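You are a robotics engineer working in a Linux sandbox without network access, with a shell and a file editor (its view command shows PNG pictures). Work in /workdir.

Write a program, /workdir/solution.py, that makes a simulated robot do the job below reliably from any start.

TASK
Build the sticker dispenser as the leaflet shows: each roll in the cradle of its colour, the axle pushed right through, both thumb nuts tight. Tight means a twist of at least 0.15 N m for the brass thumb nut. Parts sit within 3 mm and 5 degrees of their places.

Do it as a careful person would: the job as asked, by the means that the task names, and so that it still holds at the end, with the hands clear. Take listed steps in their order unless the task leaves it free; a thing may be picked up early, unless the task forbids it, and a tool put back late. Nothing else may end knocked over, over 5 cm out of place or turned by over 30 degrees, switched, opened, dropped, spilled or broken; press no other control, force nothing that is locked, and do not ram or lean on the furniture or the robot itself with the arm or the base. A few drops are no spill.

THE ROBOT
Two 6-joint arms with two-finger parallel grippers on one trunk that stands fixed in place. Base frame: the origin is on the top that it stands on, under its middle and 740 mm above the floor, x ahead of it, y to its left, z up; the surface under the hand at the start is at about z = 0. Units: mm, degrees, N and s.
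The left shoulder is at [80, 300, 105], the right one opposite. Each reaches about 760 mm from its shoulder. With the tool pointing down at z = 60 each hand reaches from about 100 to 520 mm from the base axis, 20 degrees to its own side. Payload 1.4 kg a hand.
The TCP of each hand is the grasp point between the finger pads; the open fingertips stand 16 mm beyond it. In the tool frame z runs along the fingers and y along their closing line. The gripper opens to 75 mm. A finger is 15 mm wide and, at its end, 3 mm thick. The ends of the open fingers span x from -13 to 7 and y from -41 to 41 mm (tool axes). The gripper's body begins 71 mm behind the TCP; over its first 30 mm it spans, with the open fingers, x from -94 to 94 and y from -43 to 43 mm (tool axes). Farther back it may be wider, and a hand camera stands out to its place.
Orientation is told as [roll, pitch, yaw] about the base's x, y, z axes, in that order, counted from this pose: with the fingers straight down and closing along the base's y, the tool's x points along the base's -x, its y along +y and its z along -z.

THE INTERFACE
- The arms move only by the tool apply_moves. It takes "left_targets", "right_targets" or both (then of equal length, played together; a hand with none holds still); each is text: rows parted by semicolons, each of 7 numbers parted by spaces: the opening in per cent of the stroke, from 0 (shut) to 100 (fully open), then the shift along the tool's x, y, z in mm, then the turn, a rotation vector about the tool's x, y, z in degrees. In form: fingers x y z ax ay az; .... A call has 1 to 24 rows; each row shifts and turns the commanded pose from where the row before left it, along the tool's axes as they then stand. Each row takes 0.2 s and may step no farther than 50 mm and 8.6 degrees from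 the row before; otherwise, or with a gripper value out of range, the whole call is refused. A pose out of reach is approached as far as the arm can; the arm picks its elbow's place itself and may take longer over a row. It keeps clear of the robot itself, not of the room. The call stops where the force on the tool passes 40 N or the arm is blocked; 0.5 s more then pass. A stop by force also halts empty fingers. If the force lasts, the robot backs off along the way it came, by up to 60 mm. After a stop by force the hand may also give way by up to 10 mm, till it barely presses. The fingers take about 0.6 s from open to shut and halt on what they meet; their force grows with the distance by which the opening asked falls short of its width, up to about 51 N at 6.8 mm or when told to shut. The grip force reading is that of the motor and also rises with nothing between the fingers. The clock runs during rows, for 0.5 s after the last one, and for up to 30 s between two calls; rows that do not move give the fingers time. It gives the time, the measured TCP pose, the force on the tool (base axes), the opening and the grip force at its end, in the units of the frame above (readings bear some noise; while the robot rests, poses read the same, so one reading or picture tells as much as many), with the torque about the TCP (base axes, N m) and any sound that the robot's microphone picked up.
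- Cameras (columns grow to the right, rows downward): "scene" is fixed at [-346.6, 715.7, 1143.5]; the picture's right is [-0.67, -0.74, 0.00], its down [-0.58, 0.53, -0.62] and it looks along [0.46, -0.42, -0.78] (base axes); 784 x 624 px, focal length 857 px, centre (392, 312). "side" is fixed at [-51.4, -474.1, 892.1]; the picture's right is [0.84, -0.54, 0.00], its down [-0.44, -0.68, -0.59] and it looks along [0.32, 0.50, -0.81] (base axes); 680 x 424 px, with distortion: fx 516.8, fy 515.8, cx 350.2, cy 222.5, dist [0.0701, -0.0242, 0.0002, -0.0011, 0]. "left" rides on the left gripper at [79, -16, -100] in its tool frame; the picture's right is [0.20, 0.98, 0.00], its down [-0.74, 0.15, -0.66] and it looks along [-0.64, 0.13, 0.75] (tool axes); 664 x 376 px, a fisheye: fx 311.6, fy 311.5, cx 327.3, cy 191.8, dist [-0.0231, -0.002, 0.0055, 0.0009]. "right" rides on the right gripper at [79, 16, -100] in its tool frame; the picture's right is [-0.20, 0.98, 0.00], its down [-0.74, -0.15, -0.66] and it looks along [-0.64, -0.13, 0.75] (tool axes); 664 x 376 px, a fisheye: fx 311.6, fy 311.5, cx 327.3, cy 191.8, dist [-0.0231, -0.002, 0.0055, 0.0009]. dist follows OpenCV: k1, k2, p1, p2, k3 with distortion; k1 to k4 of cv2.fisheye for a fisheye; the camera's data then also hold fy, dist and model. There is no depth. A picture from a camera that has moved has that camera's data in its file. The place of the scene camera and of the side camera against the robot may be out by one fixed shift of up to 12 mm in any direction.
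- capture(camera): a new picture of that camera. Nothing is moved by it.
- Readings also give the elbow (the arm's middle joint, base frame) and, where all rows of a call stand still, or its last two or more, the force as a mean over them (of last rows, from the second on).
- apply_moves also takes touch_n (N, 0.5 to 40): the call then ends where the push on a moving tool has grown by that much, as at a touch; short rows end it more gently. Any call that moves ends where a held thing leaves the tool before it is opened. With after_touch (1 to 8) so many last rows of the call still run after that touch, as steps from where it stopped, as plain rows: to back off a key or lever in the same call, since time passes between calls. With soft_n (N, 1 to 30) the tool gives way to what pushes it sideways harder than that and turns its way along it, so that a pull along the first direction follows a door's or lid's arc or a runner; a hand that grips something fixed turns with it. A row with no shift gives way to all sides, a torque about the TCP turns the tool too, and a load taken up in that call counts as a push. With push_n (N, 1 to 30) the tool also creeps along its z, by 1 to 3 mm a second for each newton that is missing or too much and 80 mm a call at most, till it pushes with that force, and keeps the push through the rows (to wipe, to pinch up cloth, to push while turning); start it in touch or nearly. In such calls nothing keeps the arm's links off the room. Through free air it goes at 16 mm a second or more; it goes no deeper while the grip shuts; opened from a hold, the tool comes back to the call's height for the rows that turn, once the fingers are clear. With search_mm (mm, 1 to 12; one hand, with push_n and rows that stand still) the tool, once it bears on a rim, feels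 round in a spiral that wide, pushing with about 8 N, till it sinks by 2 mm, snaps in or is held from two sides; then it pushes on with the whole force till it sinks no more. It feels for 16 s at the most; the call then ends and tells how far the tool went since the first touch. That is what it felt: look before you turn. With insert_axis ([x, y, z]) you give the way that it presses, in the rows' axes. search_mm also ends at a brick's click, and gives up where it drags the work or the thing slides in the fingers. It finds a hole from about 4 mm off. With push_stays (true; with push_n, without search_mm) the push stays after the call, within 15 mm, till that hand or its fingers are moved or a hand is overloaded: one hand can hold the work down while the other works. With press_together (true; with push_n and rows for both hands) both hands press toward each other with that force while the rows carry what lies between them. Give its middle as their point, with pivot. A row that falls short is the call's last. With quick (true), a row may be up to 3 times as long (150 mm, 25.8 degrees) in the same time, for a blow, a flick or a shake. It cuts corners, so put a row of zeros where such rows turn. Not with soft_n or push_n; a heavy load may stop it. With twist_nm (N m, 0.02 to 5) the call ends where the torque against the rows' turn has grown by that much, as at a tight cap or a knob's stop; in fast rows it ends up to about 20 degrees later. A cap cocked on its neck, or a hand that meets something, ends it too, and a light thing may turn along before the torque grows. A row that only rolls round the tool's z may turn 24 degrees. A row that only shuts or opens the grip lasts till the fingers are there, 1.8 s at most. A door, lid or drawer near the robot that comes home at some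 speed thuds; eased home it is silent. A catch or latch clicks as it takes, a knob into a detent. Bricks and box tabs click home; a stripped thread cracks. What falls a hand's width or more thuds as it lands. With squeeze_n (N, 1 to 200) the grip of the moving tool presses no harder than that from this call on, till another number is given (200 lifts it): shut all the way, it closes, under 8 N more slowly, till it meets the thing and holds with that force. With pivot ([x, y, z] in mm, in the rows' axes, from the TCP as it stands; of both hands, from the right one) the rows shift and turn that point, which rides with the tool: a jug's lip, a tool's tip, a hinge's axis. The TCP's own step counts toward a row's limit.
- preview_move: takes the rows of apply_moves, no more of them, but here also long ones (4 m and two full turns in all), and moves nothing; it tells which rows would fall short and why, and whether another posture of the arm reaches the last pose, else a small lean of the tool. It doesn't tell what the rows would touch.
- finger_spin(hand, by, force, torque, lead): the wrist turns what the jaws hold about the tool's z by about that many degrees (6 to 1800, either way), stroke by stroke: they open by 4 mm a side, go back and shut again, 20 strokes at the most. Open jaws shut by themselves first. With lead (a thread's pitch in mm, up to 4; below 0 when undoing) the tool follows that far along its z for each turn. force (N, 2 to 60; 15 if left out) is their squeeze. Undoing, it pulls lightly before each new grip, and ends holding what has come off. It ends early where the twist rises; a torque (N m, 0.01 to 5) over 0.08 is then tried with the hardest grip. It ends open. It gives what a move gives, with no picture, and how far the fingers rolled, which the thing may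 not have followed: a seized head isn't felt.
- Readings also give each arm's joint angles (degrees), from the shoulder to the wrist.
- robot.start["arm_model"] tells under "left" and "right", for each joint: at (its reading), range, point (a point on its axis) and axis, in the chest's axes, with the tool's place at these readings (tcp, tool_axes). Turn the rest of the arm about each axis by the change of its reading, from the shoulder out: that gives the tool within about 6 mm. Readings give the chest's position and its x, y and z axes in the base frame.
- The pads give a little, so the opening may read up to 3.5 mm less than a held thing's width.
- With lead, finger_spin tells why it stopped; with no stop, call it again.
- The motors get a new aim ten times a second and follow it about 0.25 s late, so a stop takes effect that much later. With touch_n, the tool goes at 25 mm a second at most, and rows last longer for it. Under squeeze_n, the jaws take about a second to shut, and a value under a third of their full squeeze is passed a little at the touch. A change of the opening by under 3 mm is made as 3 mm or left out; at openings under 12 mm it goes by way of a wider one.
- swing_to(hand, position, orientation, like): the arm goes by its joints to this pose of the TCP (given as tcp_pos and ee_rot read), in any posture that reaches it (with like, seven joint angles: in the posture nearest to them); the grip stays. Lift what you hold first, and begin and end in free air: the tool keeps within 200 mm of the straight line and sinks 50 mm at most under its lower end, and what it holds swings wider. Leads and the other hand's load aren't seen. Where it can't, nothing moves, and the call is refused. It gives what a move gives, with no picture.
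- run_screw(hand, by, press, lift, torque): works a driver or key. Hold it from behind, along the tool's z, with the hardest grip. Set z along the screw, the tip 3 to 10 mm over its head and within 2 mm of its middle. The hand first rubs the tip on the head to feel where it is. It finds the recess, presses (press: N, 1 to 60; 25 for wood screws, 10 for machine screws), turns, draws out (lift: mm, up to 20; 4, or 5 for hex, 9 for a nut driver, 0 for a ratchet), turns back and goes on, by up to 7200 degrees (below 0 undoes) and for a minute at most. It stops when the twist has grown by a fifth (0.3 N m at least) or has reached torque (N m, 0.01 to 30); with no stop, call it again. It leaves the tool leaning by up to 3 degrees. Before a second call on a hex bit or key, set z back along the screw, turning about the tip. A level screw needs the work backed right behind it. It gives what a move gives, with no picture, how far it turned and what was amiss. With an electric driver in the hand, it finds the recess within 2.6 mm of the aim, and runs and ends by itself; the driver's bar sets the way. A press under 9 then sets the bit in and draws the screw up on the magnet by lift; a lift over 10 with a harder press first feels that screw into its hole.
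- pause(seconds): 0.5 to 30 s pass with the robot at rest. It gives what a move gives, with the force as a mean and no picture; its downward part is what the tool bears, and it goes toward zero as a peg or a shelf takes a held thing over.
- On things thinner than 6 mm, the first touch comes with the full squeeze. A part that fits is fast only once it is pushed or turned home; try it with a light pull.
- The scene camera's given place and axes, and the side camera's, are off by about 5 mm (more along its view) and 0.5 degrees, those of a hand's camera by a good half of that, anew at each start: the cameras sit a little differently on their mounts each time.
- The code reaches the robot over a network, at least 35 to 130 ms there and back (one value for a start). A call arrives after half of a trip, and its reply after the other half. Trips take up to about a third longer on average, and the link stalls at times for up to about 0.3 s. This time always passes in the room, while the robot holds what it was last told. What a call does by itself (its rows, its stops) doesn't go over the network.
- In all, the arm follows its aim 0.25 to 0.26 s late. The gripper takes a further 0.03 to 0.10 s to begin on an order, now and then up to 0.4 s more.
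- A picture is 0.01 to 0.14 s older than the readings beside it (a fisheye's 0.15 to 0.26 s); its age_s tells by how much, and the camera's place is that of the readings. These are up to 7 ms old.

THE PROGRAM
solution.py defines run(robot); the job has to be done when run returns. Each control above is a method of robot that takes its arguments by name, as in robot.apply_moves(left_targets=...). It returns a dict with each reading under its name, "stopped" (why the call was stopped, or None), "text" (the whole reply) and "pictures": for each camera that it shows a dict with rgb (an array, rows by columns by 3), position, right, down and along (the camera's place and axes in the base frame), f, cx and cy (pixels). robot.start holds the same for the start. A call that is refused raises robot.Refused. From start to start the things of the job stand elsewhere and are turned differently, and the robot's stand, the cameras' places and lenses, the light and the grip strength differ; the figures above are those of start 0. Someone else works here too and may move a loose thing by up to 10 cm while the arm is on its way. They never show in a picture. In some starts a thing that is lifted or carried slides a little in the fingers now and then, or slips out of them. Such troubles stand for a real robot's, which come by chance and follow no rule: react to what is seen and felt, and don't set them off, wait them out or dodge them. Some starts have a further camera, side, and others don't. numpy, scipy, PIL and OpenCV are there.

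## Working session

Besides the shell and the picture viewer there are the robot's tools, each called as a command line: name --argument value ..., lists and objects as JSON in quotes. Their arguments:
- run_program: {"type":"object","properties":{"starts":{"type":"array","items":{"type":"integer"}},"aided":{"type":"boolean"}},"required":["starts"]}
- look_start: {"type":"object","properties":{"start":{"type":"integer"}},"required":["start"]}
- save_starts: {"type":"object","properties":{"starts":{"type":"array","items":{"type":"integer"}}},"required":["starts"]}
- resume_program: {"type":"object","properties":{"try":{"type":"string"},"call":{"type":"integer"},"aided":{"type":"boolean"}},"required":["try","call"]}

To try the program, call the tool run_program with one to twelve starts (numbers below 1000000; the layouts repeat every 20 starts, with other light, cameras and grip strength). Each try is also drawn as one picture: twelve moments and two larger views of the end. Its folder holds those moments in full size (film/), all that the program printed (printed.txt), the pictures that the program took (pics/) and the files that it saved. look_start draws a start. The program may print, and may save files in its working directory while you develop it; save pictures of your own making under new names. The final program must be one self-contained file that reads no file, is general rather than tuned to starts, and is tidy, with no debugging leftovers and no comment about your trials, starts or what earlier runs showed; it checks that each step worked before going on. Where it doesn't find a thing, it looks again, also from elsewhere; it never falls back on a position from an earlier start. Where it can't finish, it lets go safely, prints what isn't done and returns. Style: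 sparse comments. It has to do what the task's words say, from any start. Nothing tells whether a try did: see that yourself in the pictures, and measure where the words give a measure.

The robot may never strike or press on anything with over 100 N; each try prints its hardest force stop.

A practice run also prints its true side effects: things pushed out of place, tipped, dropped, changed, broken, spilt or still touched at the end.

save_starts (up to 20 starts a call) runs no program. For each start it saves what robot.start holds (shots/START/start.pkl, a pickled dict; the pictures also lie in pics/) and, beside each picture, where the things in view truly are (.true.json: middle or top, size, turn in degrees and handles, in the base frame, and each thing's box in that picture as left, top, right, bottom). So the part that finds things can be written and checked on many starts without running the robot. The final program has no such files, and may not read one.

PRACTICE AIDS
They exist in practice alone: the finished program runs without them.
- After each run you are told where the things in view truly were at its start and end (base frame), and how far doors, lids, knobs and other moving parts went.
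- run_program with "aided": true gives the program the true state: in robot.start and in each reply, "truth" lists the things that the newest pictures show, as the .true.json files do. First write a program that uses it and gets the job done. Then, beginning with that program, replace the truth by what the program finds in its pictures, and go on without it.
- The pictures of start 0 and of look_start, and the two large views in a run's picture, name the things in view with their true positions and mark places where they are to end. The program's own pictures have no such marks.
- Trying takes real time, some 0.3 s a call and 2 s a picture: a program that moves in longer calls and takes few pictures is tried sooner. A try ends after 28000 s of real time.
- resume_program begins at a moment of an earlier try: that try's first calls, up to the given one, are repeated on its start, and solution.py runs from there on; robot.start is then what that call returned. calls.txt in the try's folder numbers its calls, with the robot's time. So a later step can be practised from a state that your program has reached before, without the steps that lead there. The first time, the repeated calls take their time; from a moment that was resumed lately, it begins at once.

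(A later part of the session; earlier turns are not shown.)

```bash
cd /workdir && grep -n "PLAN" runs/010_start1/printed.txt; awk '/PLAN purple/{f=1} f' runs/010_start1/printed.txt | cut -c1-170 | head -150
```

```text
25:PLAN plate 1 left cost 0.3 final w 3 z [ 0.17  0.   -0.98] [ 0.17  0.   -0.98] 0.0s
49:PLAN plate 2 left cost 0.2 final w 3 z [ 0.  0. -1.] [ 0.  0. -1.] 0.0s
70:PLAN plate 3 left cost 0.0 final w 3 z [ 0.  0. -1.] [ 0.  0. -1.] 0.0s
90:PLAN plate 4 left cost 0.0 final w 3 z [ 0.  0. -1.] [ 0.  0. -1.] 0.0s
115:PLAN plate 5 left cost 0.0 final w 3 z [ 0.  0. -1.] [ 0.  0. -1.] 0.0s
139:PLAN plate 6 left cost 0.0 final w 3 z [ 0.  0. -1.] [ 0.  0. -1.] 0.0s
162:PLAN plate 7 left cost 0.0 final w 3 z [ 0.  0. -1.] [ 0.  0. -1.] 0.0s
192:PLAN purple roll right cost 2.8 final w 55 z [ 0.5  -0.03 -0.87] [ 0.    0.5  -0.87] 0.1s
232:PLAN yellow roll left cost 1.1 final w 55 z [ 0.25 -0.18 -0.95] [-0.   -0.17 -0.98] 0.1s
254:PLAN yellow roll left cost 0.4 final w 55 z [-0.01  0.02 -1.  ] [ 0.  0. -1.] 0.1s
274:PLAN yellow roll left cost 0.5 final w 55 z [ 0.    0.02 -1.  ] [ 0.  0. -1.] 0.1s
294:PLAN green roll right cost 1.3 final w 55 z [ 0.34  0.01 -0.94] [ 0.    0.34 -0.94] 0.1s
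PLAN purple roll right cost 2.8 final w 55 z [ 0.5  -0.03 -0.87] [ 0.    0.5  -0.87] 0.1s
  [235] travel left [ 20. -20.  95.  80.   0.   0.] err [ 0.4  0.5  4.6  0.7 -0.9 -0.1]
  [239] travel right [ 15.  15. 101.  36. -10. -18.] err [-0.1 -0.5  1.6 -0.  -0.2 -0.1]
[239] pic 46 right kit 0.88/150 [-0.17 -1.13  0.2   0.03 -0.05 -0.24] 
  refit purple roll ok 0.77 n83 [ 150.6 -292.7   40.4] off 404.7 mm 86.8 deg
    line err [-2.8 -0.  -0.  -0.   0.4 -0. ] F [-2.0, 0.0, 1.5]
    line err [-2.4 -0.8 -1.4 -0.2  0.6 -0.1] F [-4.6, -0.5, -0.2]
    opening 0 -> 54.9 24.5
    line err [-1.8 -0.5 -5.2 -0.3  0.9 -0.1] F [-0.3, -0.9, -3.9]
  [252] travel right [57. 51. 34. 69. 15. 28.] err [-0.4 -2.5 -9.1 -1.1  0.6 -0.2]
[252] pic 47 right kit 0.72/286 [ 2.25 -1.07 -0.6  -0.27 -0.29 -0.1 ] 
  held purple roll 0.57/48 v1 at [ 1.5 -2.6 46.   2.2  0.  -0.3] hold [-2.4  0.3  2.6]
    line err [ 0.5 -0.8  2.4  0.2 -0.  -0. ] F [-4.6, -6.6, -2.2]
[253] pic 48 right kit 0.82/280 [ 1.35  0.44  2.46  0.39 -0.23 -0.11] 
  held purple roll 0.62/52 v1 at [ 1.8 -0.7 51.1  1.  -0.  -0.2] hold [-2.2  0.3  2.3]
    line err [ -1.3  -3.  -11.7  -1.3   0.8  -0. ] F [2.9, 4.4, -0.2]
    shake [ -1.3  -3.  -11.7  -1.3   0.8  -0. ] -> [ -1.6  -3.3 -14.9  -1.8   0.9   0.2]
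    shake [ -1.6  -3.3 -14.9  -1.8   0.9   0.2] -> [ -3.2  -4.6 -15.9  -2.2   1.4  -0. ]
    shake [ -3.2  -4.6 -15.9  -2.2   1.4  -0. ] -> [ -2.7  -3.9 -10.7  -1.8   1.1  -0.1]
[263] pic 49 right kit 0.72/281 [-0.32  0.06 -0.55 -0.08  0.01  0.1 ] 
  held purple roll 0.63/48 v1 at [-3.  -4.1 34.8 -1.7  0.  -0.1] hold [-2.   0.3  2. ]
    line err [-0.9 -3.2 -4.  -0.7  0.6 -0.1] F [0.3, 2.3, -2.1]
    shake [-0.9 -3.2 -4.  -0.7  0.6 -0.1] -> [ -2.9  -5.2 -13.5  -2.2   1.3  -0. ]
    shake [ -2.9  -5.2 -13.5  -2.2   1.3  -0. ] -> [ -1.7  -4.4 -14.   -1.8   1.2  -0.1]
    shake [ -1.7  -4.4 -14.   -1.8   1.2  -0.1] -> [ -4.   -5.3 -19.   -2.6   1.7   0. ]
[274] pic 50 right kit 0.69/327 [-0.09 -0.39 -2.14 -0.22  0.13  0.03] 
  held purple roll 0.59/44 v1 at [-4.1 -5.9 24.8 -3.   0.   0.1] hold [-1.8  0.3  1.9]
    line err [-1.  -2.   0.5 -0.2  0.1 -0. ] F [-0.3, -1.0, -1.0]
    shake [-1.  -2.   0.5 -0.2  0.1 -0. ] -> [ -2.5  -5.1 -15.7  -2.3   1.4  -0. ]
    shake [ -2.5  -5.1 -15.7  -2.3   1.4  -0. ] -> [ -3.3  -4.7 -11.   -1.9   1.2  -0. ]
    shake [ -3.3  -4.7 -11.   -1.9   1.2  -0. ] -> [ -3.   -4.9 -15.9  -2.3   1.4  -0.1]
[284] pic 51 right kit 0.73/310 [-0.37  0.35  0.26  0.01 -0.07  0.14] 
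  held purple roll 0.73/56 v1 at [-3.4 -4.6 30.4 -2.   0.   0. ] hold [-1.8  0.3  1.8]
    line err [-0.9 -0.4  3.8 -0.5  0.4  0.1] F [8.0, 11.0, 6.4]
[287] pic 52 right kit 0.74/346 [ 0.8  -0.18  0.61  0.02 -0.05 -0.08] 
  held purple roll 0.52/24 v1 at [-0.1  0.1 -0.1 -3.2  0.   0. ] hold [-2.   0.4  3. ]
    opening 64 -> 63.9 0.1
    line err [ -0.9  -0.6 -10.5  -1.5   1.    0.1] F [-0.2, -0.1, -3.0]
[291] pic 53 right kit 0.68/415 [-1.65  0.76 -0.48 -0.05  0.02  0.28] 
  refit purple roll ok 0.54 n39 [ 0.2 82.1 57.7] off 0.5 mm 2.7 deg
PLAN yellow roll left cost 1.1 final w 55 z [ 0.25 -0.18 -0.95] [-0.   -0.17 -0.98] 0.1s
  [297] travel right [-20. -20.  95.  80.   0.   0.] err [-0.3  0.8  1.1  0.6  1.2 -0. ]
  [303] travel left [-66.  45.  51.  65.   7. -27.] err [-2.1  0.5 -5.2  0.5  0.4  0. ]
[303] pic 54 left kit 0.83/217 [ 0.95  1.6  -0.35  0.23 -0.19  0.17] 
  refit yellow roll ok 0.73 n81 [ -15.1 -214.3   40.7] off 264.7 mm 0.4 deg
    line err [-0.7 -1.  -0.1 -0.1 -0.2 -0.3] F [-4.2, 10.1, -2.8]
    line err [-1.7 -0.4  1.5 -0.4 -0.3  0. ] F [-0.1, -0.3, 2.1]
    opening 0 -> 55.2 25.1
    line err [-0.8  0.9 -1.1  0.3  0.2 -0. ] F [-4.0, 8.2, -1.9]
  [314] travel left [-34.   9.  96.  68. -11. -55.] err [-0.1 -1.4  1.  -0.   0.1  0.2]
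[314] pic 55 left kit 0.84/509 [ 0.19 -0.76 -0.15  0.12 -0.16 -0.09] 
  held yellow roll 0.88/81 v1 at [-0.3 -1.6 60.8  0.  -0.   0. ] hold [ 1.  -0.2  0. ]
    line err [ 0.1 -0.1  0.4 -0.  -0.1  0.1] F [3.5, -3.3, 1.0]
[316] pic 56 left kit 0.88/487 [-0.23 -0.47 -0.05  0.01 -0.01 -0.04] 
  held yellow roll 0.86/79 v1 at [-0.2 -0.5 46.5 -0.2 -0.   0. ] hold [ 1.1 -0.3 -0.1]
    line err [-1.2  0.2  4.1 -0.2  0.4  0. ] F [1.8, -1.0, 6.6]
[319] pic 57 left kit 0.83/256 [ 0.24 -0.13  0.85 -0.04 -0.08  0.04] 
  held yellow roll 0.86/39 v1 at [-0.9  0.2  1.9  2.4  0.   0.1] hold [ 1.2 -0.2 -0.6]
    opening 64 -> 64.2 0.0
    line err [ 0.2 -0.3  1.7 -0.1 -0.1 -0.1] F [-0.5, -1.3, -2.7]
[323] pic 58 left kit 0.91/539 [-0.13 -0.54 -0.18  0.04  0.01 -0.06] 
  refit yellow roll ok 0.86 n55 [ 0.  51.6 59.7] off 3.1 mm 1.2 deg
PLAN yellow roll left cost 0.4 final w 55 z [-0.01  0.02 -1.  ] [ 0.  0. -1.] 0.1s
  [325] travel left [-38.  15.  93.  71.  -2. -51.] err [ 0.1 -0.3  1.1 -0.2 -0.1 -0.2]
[325] pic 59 left kit 0.90/407 [ 0.98  0.39  0.29 -0.13 -0.12  0.17] 
  refit yellow roll ok 0.86 n65 [-0.1 50.7 59.9] off 2.7 mm 0.9 deg
    line err [-0.4 -0.7 -0.3  0.2 -0.1 -0. ] F [0.4, 0.2, 1.0]
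    opening 0 -> 54.9 27.0
    line err [ 0.1 -0.4 -0.1  0.1 -0.2 -0. ] F [0.0, -0.3, -3.0]
  [333] travel left [-39.  14.  90.  73.  -2. -52.] err [ 0.1 -1.1  0.8 -0.1 -0.   0. ]
[333] pic 60 left kit 0.87/391 [ 0.84  0.22 -0.27 -0.01 -0.09  0.1 ] 
  held yellow roll 0.87/81 v1 at [ 0.8 -2.6 59.5 -0.3 -0.   0.2] hold [-1.1 -0.1 -1.1]
    line err [-0.  -0.4  1.2 -0.3 -0.1  0.1] F [6.4, -6.3, 2.2]
[334] pic 61 left kit 0.93/352 [-0.39 -0.94  0.27 -0.08 -0.02 -0.08] 
  held yellow roll 0.87/81 v1 at [-0.5 -1.2 47.6 -0.5 -0.   0. ] hold [-1.  -0.2 -1.2]
    line err [ 0.1 -1.2  4.4 -0.4 -0.1 -0.2] F [0.8, -1.3, 5.0]
[338] pic 62 left kit 0.93/193 [-0.12 -0.17  0.73 -0.03 -0.03 -0.06] 
  held yellow roll 0.88/47 v1 at [-0.1 -1.1  1.7 -0.3 -0.  -0.1] hold [-0.8 -0.2 -1.3]
    opening 64 -> 63.9 0.1
    line err [ 0.5  0.2  0.7  0.1  0.  -0.3] F [-0.6, 1.5, -3.4]
[342] pic 63 left kit 0.92/377 [ 0.29  0.04 -0.54 -0.02  0.    0.07] 
  refit yellow roll ok 0.73 n59 [ 0.3 46.8 59. ] off 3.1 mm 1.0 deg
PLAN yellow roll left cost 0.5 final w 55 z [ 0.    0.02 -1.  ] [ 0.  0. -1.] 0.1s
  [343] travel left [-39.  15.  93.  71.  -2. -51.] err [ 0.8 -0.4 -0.3  0.1  0.  -0.2]
[343] pic 64 left kit 0.91/405 [ 0.7   0.68  0.44 -0.09 -0.06  0.18] 
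  refit yellow roll ok 0.78 n65 [ 0.1 46.9 59.3] off 3.1 mm 1.2 deg
    line err [-0.2 -0.8 -0.  -0.1  0.1 -0. ] F [0.5, 0.2, 2.5]
    opening 0 -> 54.9 25.6
    line err [ 0.2 -0.1 -0.2  0.1  0.  -0. ] F [0.4, -0.7, -2.8]
  [351] travel left [-38.  14.  90.  73.  -2. -52.] err [-1.2 -1.   0.2 -0.3 -0.1 -0.1]
[351] pic 65 left kit 0.83/383 [-0.07 -0.47 -0.36  0.03 -0.03 -0.11] 
  held yellow roll 0.83/77 v1 at [-1.6 -2.6 57.7 -0.9 -0.  -0.3] hold [-0.1 -0.1  0.3]
    line err [-0.9 -0.7  0.8 -0.3 -0.  -0.2] F [-0.7, -1.4, 1.3]
[353] pic 66 left kit 0.93/355 [-0.47 -0.54  0.58 -0.08  0.01 -0.08] 
  held yellow roll 0.84/79 v1 at [-1.5 -1.1 47.6 -0.6  0.  -0.3] hold [ 0.1 -0.2  0.1]
    line err [-0.3  0.   4.6 -0.3  0.2 -0.1] F [1.1, -2.6, 6.8]
[356] pic 67 left kit 0.92/192 [-0.29 -0.1   0.41 -0.02  0.01 -0.05] 
  held yellow roll 0.90/46 v1 at [-0.6  0.2  1.7 -0.2  0.   0. ] hold [ 0.3 -0.2 -0. ]
    opening 64 -> 63.9 0.1
    line err [ 0.8  0.6  0.6  0.2 -0.3 -0.1] F [-0.3, -0.6, -2.9]
[360] pic 68 left kit 0.92/386 [ 0.6   0.15 -0.46 -0.03 -0.04  0.1 ] 
  refit yellow roll ok 0.84 n65 [-0.8 49.1 59.3] off 2.0 mm 0.1 deg
PLAN green roll right cost 1.3 final w 55 z [ 0.34  0.01 -0.94] [ 0.    0.34 -0.94] 0.1s
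  [365] travel left [ 20. -20.  95.  80.   0.   0.] err [-1.2  0.1  2.1  0.4 -0.5 -0.1]
  [368] travel right [-2. 20. 92. 49. -0.  3.] err [ 1.7  0.5 -2.1  0.   1.3  0. ]
[368] pic 69 right kit 0.89/131 [-0.06 -0.76  0.27  0.08 -0.05 -0.17] 
  refit green roll ok 0.74 n81 [ 142.9 -397.    40.9] off 437.8 mm 86.9 deg
    line err [-0.1 -0.5 -4.2 -0.1  1.9 -0.2] F [-0.5, -0.5, 1.4]
    line err [-0.4  0.6 -4.9  0.1  1.7  0.2] F [8.6, -1.1, 1.6]
    shake [-0.4  0.6 -4.9  0.1  1.7  0.2] -> [ 0.7  0.3 -4.4  0.1  1.6  0. ]
    line err [-1.1  0.1 -1.8  0.2  1.1  0.1] F [-0.3, -1.8, 2.1]
    opening 0 -> 54.9 25.5
    line err [-0.1 -0.3 -2.3  0.1  1.3 -0.1] F [-2.1, -0.2, -4.7]
  [384] travel right [55. 44. 44. 75. 10. 32.] err [ 0.6  0.7 -0.6 -0.4  0.3  0. ]
[384] pic 70 right kit 0.67/390 [ 1.06 -0.62  0.15  0.   -0.14 -0.12] 
  held green roll 0.71/61 v1 at [ 1.4  1.  61.4 -0.7  0.  -0.1] hold [-3.7  0.1 -4.5]
    line err [-0.4 -0.4 -5.  -1.1  0.8  0. ] F [4.5, 5.7, 2.2]
    line err [ 0.7 -0.4 -5.3 -0.8  0.6  0. ] F [-0.9, -0.2, -0.7]
    shake [ 0.7 -0.4 -5.3 -0.8  0.6  0. ] -> [-1.2 -1.4 -4.4 -1.1  0.7  0.1]
    shake [-1.2 -1.4 -4.4 -1.1  0.7  0.1] -> [-0.4 -0.1 -2.2 -0.4  0.3  0.1]
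[392] pic 71 right kit 0.72/374 [-0.27  0.19 -0.18 -0.   -0.07  0.05] 
  held green roll 0.63/54 v1 at [-0.7 -0.1 43.7 -0.4  0.   0.2] hold [-3.5  0.2 -4.6]
    line err [ 0.7 12.4 40.3  5.5 -1.7  0.6] F [3.0, 3.5, 12.5]
[396] pic 72 right kit 0.82/279 [-0.98  1.11  1.81  0.3   0.01  0.2 ] 
  held green roll 0.64/55 v1 at [-0.5 12.9 38.9  6.1 -0.   0.8] hold [-3.5  0.3 -4.7]
    shake [-0.3 13.5 42.   6.1 -1.7  0.7] -> [ 1.1 12.8 41.5  5.9 -1.7  0.3]
[399] pic 73 right kit 0.82/297 [-0.85  0.68  0.85  0.11  0.    0.14] 
  held green roll 0.66/57 v1 at [ 0.1 12.8 39.   6.1 -0.   0.5] hold [-3.4  0.3 -4.8]
    line err [ 0.5 10.7 31.2  4.5 -1.2  0.4] F [-4.4, -4.1, 6.1]
    line err [ 0.8 11.  30.6  4.8 -1.3  0.4] F [-4.1, -5.0, 7.0]
    shake [ 0.8 11.  30.6  4.8 -1.3  0.4] -> [ 1.6 10.7 31.1  4.7 -1.6  0.2]
    shake [ 1.6 10.7 31.1  4.7 -1.6  0.2] -> [ 2.1 11.9 30.   4.8 -1.8  0.4]
    shake [ 2.1 11.9 30.   4.8 -1.8  0.4] -> [ 2.8 11.2 29.9  4.9 -2.   0.4]
[412] pic 74 right kit 0.80/288 [-0.86  1.18  1.48  0.23 -0.06  0.15] 
  held green roll 0.57/49 v1 at [ 1.7 11.9 39.4  5.  -0.   0.6] hold [-3.4  0.3 -4.8]
    line err [ 1.8 11.  30.   4.9 -2.1  0.4] F [-3.9, -2.3, 12.3]
    shake [ 1.8 11.  30.   4.9 -2.1  0.4] -> [ 3.1 10.9 30.6  4.8 -2.3  0.4]
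    shake [ 3.1 10.9 30.6  4.8 -2.3  0.4] -> [ 3.4 10.4 30.6  4.6 -2.1  0.3]
    shake [ 3.4 10.4 30.6  4.6 -2.1  0.3] -> [ 3.8 10.6 30.5  4.6 -2.1  0.4]
[423] pic 75 right kit 0.77/295 [-0.73  0.69  0.83  0.13 -0.01  0.12] 
  held green roll 0.66/57 v1 at [ 2.8 10.7 39.5  4.7 -0.   0.6] hold [-3.3  0.4 -4.8]
    line err [ 3.2 10.5 30.6  4.7 -2.1  0.5] F [-0.4, 0.4, 15.1]
    shake [ 3.2 10.5 30.6  4.7 -2.1  0.5] -> [ 4.3 10.  31.   4.6 -2.   0.4]
    shake [ 4.3 10.  31.   4.6 -2.   0.4] -> [ 4.3 10.1 30.8  4.6 -2.1  0.3]
    shake [ 4.3 10.1 30.8  4.6 -2.1  0.3] -> [ 4.5  9.9 30.8  4.4 -2.3  0.3]
[434] pic 76 right kit 0.79/313 [-0.54  0.6   0.54  0.08 -0.02  0.08] 
  held green roll 0.65/56 v1 at [ 3.7 10.1 39.5  4.8 -0.   0.5] hold [-3.3  0.3 -4.9]
    line err [ 4.1 10.2 30.8  4.7 -2.3  0.4] F [0.2, 1.9, 15.8]
    shake [ 4.1 10.2 30.8  4.7 -2.3  0.4] -> [ 4.9  9.8 31.   4.4 -2.4  0.2]
    shake [ 4.9  9.8 31.   4.4 -2.4  0.2] -> [ 5.1  9.9 31.   4.5 -2.5  0.2]
```

View /workdir/runs/010_start1/film.png

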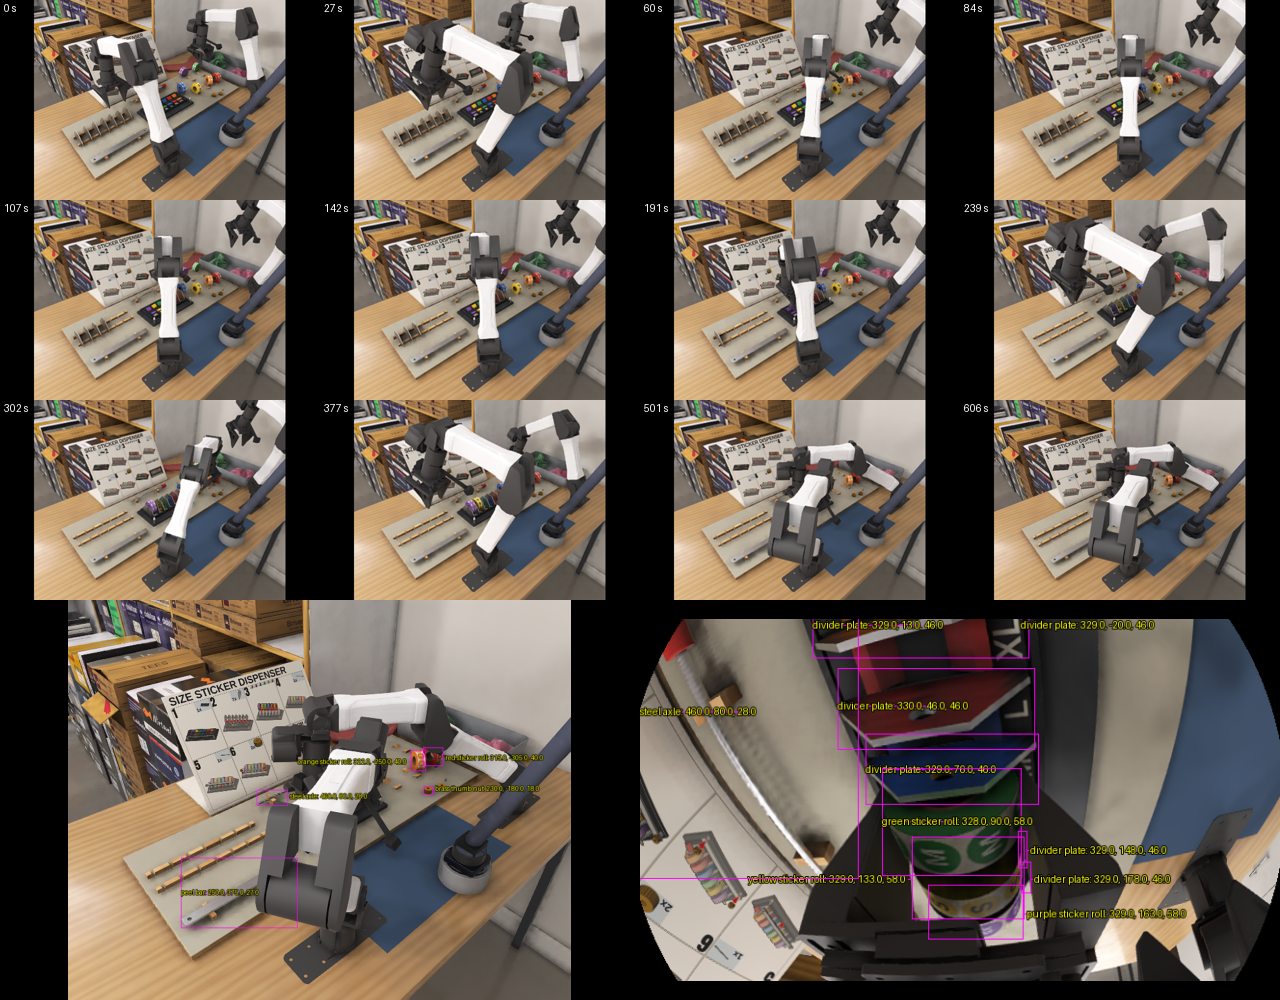

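```bash
cd /workdir && ls runs/010_start1 | head; head -c 1500 runs/010_start1/calls.txt; echo; awk '/PLAN purple/{f=1} f' runs/010_start16/printed.txt | cut -c1-150 | head -60; tail -12 runs/010_start16/printed.txt | cut -c1-200
```

```text
calls.txt
film
film.png
log.pkl
pics
printed.txt
solution.py
1 0.8 s swing_to
2 3.4 s apply_moves
3 4.2 s swing_to
4 7.0 s apply_moves
5 7.0 s capture
6 12.5 s apply_moves
7 12.6 s capture
8 14.9 s apply_moves
9 20.3 s apply_moves
10 21.2 s apply_moves
11 21.3 s capture
12 26.6 s apply_moves
13 26.7 s capture
14 30.9 s apply_moves
15 30.9 s capture
16 33.4 s apply_moves
17 33.4 s capture
18 41.8 s apply_moves
19 44.4 s apply_moves
20 44.4 s capture
21 47.2 s apply_moves
22 48.3 s apply_moves
23 50.1 s apply_moves
24 54.4 s apply_moves
25 54.5 s capture
26 55.6 s apply_moves
27 56.6 s apply_moves
28 59.5 s apply_moves
29 62.5 s apply_moves
30 62.5 s capture
31 64.7 s apply_moves
32 64.7 s capture
33 66.0 s apply_moves
34 68.2 s apply_moves
35 68.3 s capture
36 72.4 s apply_moves
37 72.5 s capture
38 75.2 s apply_moves
39 76.3 s apply_moves
40 78.0 s apply_moves
41 82.3 s apply_moves
42 82.3 s capture
43 83.6 s apply_moves
44 86.7 s apply_moves
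45 86.7 s capture
46 88.8 s apply_moves
47 88.9 s capture
48 90.2 s apply_moves
49 92.3 s apply_moves
50 92.4 s capture
51 95.7 s apply_moves
52 95.8 s capture
53 98.4 s apply_moves
54 99.6 s apply_moves
55 101.3 s apply_moves
56 105.6 s apply_moves
57 105.6 s capture
58 107.2 s apply_moves
59 107.2 s capture
60 109.3 s apply_moves
61 109.4 s capture
62 110.5 s apply_moves
63 112.6 s apply_moves
64 112.7 s capture
65 116.0 s apply_moves
66 116.0 s capture
67 118.7 s apply_moves
68 119.8 s apply_moves
69 121.6 s apply_moves
70 125.8 s apply_moves
71 125.9 s capture
72 127.4 s apply_moves
73 130.3 s
PLAN purple roll right cost 0.9 final w 55 z [ 0.1   0.14 -0.99] [ 0.    0.17 -0.98] 0.0s
  [259] travel left [ 20. -20.  95.  80.   0.   0.] err [-3.4  0.6 -0.3  0.   0.   0. ]
  [262] travel right [-15.  28.  79.  68.  12.  66.] err [-0.7 -0.6 -0.2 -0.2 -0.3  0.2]
[262] pic 48 right kit 0.56/506 [ 0.11 -2.11 -0.11 -0.06 -0.16 -0.29] 
  refit purple roll ok 0.55 n62 [ 115.2 -329.    39.7] off 427.7 mm 36.2 deg
    line err [ 0.   1.4 -0.7 -0.1 -0.3  0.5] F [0.6, -0.5, 2.6]
    line err [ 0.9  1.2  1.1 -0.  -0.2  0.1] F [-0.1, -0.5, 1.6]
    opening 0 -> 54.7 20.9
    line err [-0.4  1.1 -3.7  0.3  0.7  0.1] F [-0.1, 0.0, -2.5]
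  [275] travel right [49. 31. 64. 75. 10. 37.] err [-2.9 -0.3 -3.   0.1  0.  -0.4]
[275] pic 49 right kit 0.72/465 [ 1.08 -0.95  0.3  -0.1  -0.09  0.04] 
  held purple roll 0.28/26 v1 at [-1.9 -1.3 55.3  0.  -0.  -0.3] hold [ 1.6 -0.   1.2]
    line err [-1.9 -1.2 -3.2 -0.6  0.3 -0.1] F [-0.3, -0.5, 0.2]
    line err [ 0.6  1.  -2.8 -0.2 -0.   0.2] F [-0.2, 0.2, -0.2]
    shake [ 0.6  1.  -2.8 -0.2 -0.   0.2] -> [-0.5  0.3 -3.1 -0.6  0.4  0.1]
    shake [-0.5  0.3 -3.1 -0.6  0.4  0.1] -> [ 0.6  1.7 -2.5 -0.3  0.1  0.2]
    shake [ 0.6  1.7 -2.5 -0.3  0.1  0.2] -> [-0.9 -1.9 -0.3 -0.1  0.1 -0.1]
[286] pic 50 right kit 0.70/451 [-0.19  0.35 -0.26 -0.06 -0.04  0.16] 
  held purple roll 0.20/17 v1 at [-1.1 -1.5 45.5 -0.1  0.   0.1] hold [ 1.6 -0.   1.2]
    shake [-1.1 -1.6 -0.5 -0.1  0.   0. ] -> [ 0.6  0.7  1.2  0.3 -0.2  0.1]
[289] pic 51 right kit 0.69/442 [-0.19 -0.    0.03 -0.03 -0.02  0.02] 
  held purple roll 0.15/13 v1 at [ 0.4  0.7 47.2  0.2 -0.   0.1] hold [ 1.6 -0.   1.2]
    line err [-0.4 -1.1 17.6  0.6 -0.7 -0. ] F [4.6, 4.3, 11.7]
[293] pic 52 right kit 0.70/409 [-0.1  -0.03  1.09  0.04 -0.07  0.03] 
  held purple roll 0.29/19 v1 at [-0.4 -1.1 15.2  0.6 -0.  -0. ] hold [ 1.6 -0.   1.2]
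    shake [-0.4 -1.  18.4  0.6 -0.7 -0. ] -> [-0.1 -0.9 18.8  0.9 -1.  -0.4]
[296] pic 53 right kit 0.67/401 [ 0.08 -0.29  0.03 -0.05  0.03  0.01] 
  held purple roll 0.25/16 v1 at [-0.1 -1.2 15.3  0.9 -0.  -0.4] hold [ 1.6 -0.   1.2]
    line err [-0.2 -0.4  7.2  0.5 -0.5 -0.1] F [-5.2, -6.9, 0.2]
    line err [-0.1 -0.6  7.2  0.5 -0.4 -0. ] F [-1.0, -1.3, 3.3]
    shake [-0.1 -0.6  7.2  0.5 -0.4 -0. ] -> [ 0.2 -0.8  7.6  0.4 -0.5 -0.2]
    shake [ 0.2 -0.8  7.6  0.4 -0.5 -0.2] -> [ 0.6 -1.   7.4  0.3 -0.3 -0. ]
    shake [ 0.6 -1.   7.4  0.3 -0.3 -0. ] -> [ 0.2 -1.   7.1  0.4 -0.5 -0.1]
[308] pic 54 right kit 0.69/412 [ 0.07 -0.15  0.33 -0.01 -0.02  0.  ] 
  held purple roll 0.29/19 v1 at [ 0.3 -1.1 15.4  0.4 -0.  -0.1] hold [ 1.6 -0.   1.2]
    line err [-0.2 -0.6  6.5  0.5 -0.4 -0. ] F [-0.3, 0.7, 9.7]
    shake [-0.2 -0.6  6.5  0.5 -0.4 -0. ] -> [ 0.  -1.   7.   0.3 -0.4 -0.2]
    shake [ 0.  -1.   7.   0.3 -0.4 -0.2] -> [-0.5 -0.3  6.6  0.3 -0.2  0. ]
    shake [-0.5 -0.3  6.6  0.3 -0.2  0. ] -> [ 0.1 -0.7  6.7 -0.  -0.4 -0.1]
[318] pic 55 right kit 0.69/407 [ 0.07 -0.09  0.48 -0.02 -0.06 -0.  ] 
  held purple roll 0.28/18 v1 at [ 0.2 -0.8 15.2 -0.  -0.  -0.1] hold [ 1.6 -0.   1.2]
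    line err [ 0.5 -1.4  6.2  0.3 -0.4 -0.2] F [-1.3, 0.8, 12.1]
    shake [ 0.5 -1.4  6.2  0.3 -0.4 -0.2] -> [-0.5 -0.4  6.6  0.5 -0.4  0. ]
    shake [-0.5 -0.4  6.6  0.5 -0.4  0. ] -> [ 0.4 -0.9  6.3  0.3 -0.3 -0. ]
    shake [ 0.4 -0.9  6.3  0.3 -0.3 -0. ] -> [-0.3 -0.6  6.3  0.4 -0.5  0. ]
[328] pic 56 right kit 0.70/414 [ 0.38 -0.24  0.83  0.01 -0.12 -0.04] 
  held purple roll 0.23/15 v1 at [ 0.1 -0.9 15.1  0.4 -0.  -0. ] hold [ 1.6 -0.   1.2]
    line err [ 0.2 -0.9  6.6  0.4 -0.5 -0.1] F [-2.0, -1.9, 11.0]
    shake [ 0.2 -0.9  6.6  0.4 -0.5 -0.1] -> [-0.5 -0.1  7.2  0.5 -0.5  0.1]
    shake [-0.5 -0.1  7.2  0.5 -0.5  0.1] -> [-0.  -0.5  6.9  0.5 -0.6  0. ]
    shake [-0.  -0.5  6.9  0.5 -0.6  0. ] -> [ 0.2 -0.4  7.   0.3 -0.3 -0. ]
[339] pic 57 right kit 0.69/409 [ 0.07 -0.43  0.24 -0.06 -0.03 -0.05] 
  held purple roll 0.24/16 v1 at [ 0.3 -0.8 15.2  0.2 -0.  -0.1] hold [ 1.6 -0.   1.2]
    line err [-0.6 -0.4 16.9  0.9 -0.8 -0.1] F [1.7, 0.5, 16.7]
[341] pic 58 right kit 0.69/407 [ 0.54 -0.23  1.39  0.11 -0.12 -0.08] 
  held purple roll 0.28/18 v1 at [-0.1 -0.6 14.7  1.1 -0.  -0.2] hold [ 1.6 -0.   1.2]
    shake [-0.1 -0.5 17.8  1.  -0.9 -0.2] -> [-0.5  0.5 17.9  0.9 -1.2  0. ]
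[344] pic 59 right kit 0.70/411 [ 0.43 -0.53  0.17 -0.05 -0.01 -0.06] 
  held purple roll 0.30/17 v1 at [-0.1  0.  14.6  0.9 -0.  -0. ] hold [ 1.6 -0.   1.2]
  [351] travel left [-76.  -3. 111.  60.  42. 101.] err [ 0.5 -3.   4.8 -0.7 -0.4 -0. ]
  File "solution.py", line 1694, in _inst
    if not any(k in part.name for k in SKIP): _install(self, part)
                                              ~~~~~~~~^^^^^^^^^^^^
  File "solution.py", line 1594, in install
    self.recover()
    ~~~~~~~~~~~~^^
  File "solution.py", line 1600, in recover
    raise Lost('still holding')
<run_path>.Lost: still holding
kit [327.42 -76.61   0.  ] lags [array([0.26, 0.33, 0.63, 0.73, 0.51, 0.32]), array([0.32, 0.69, 0.69, 0.37, 0.36, 0.43])]
real 579s cpu 43s pics 76
                                                                                                                                                                                                        
```

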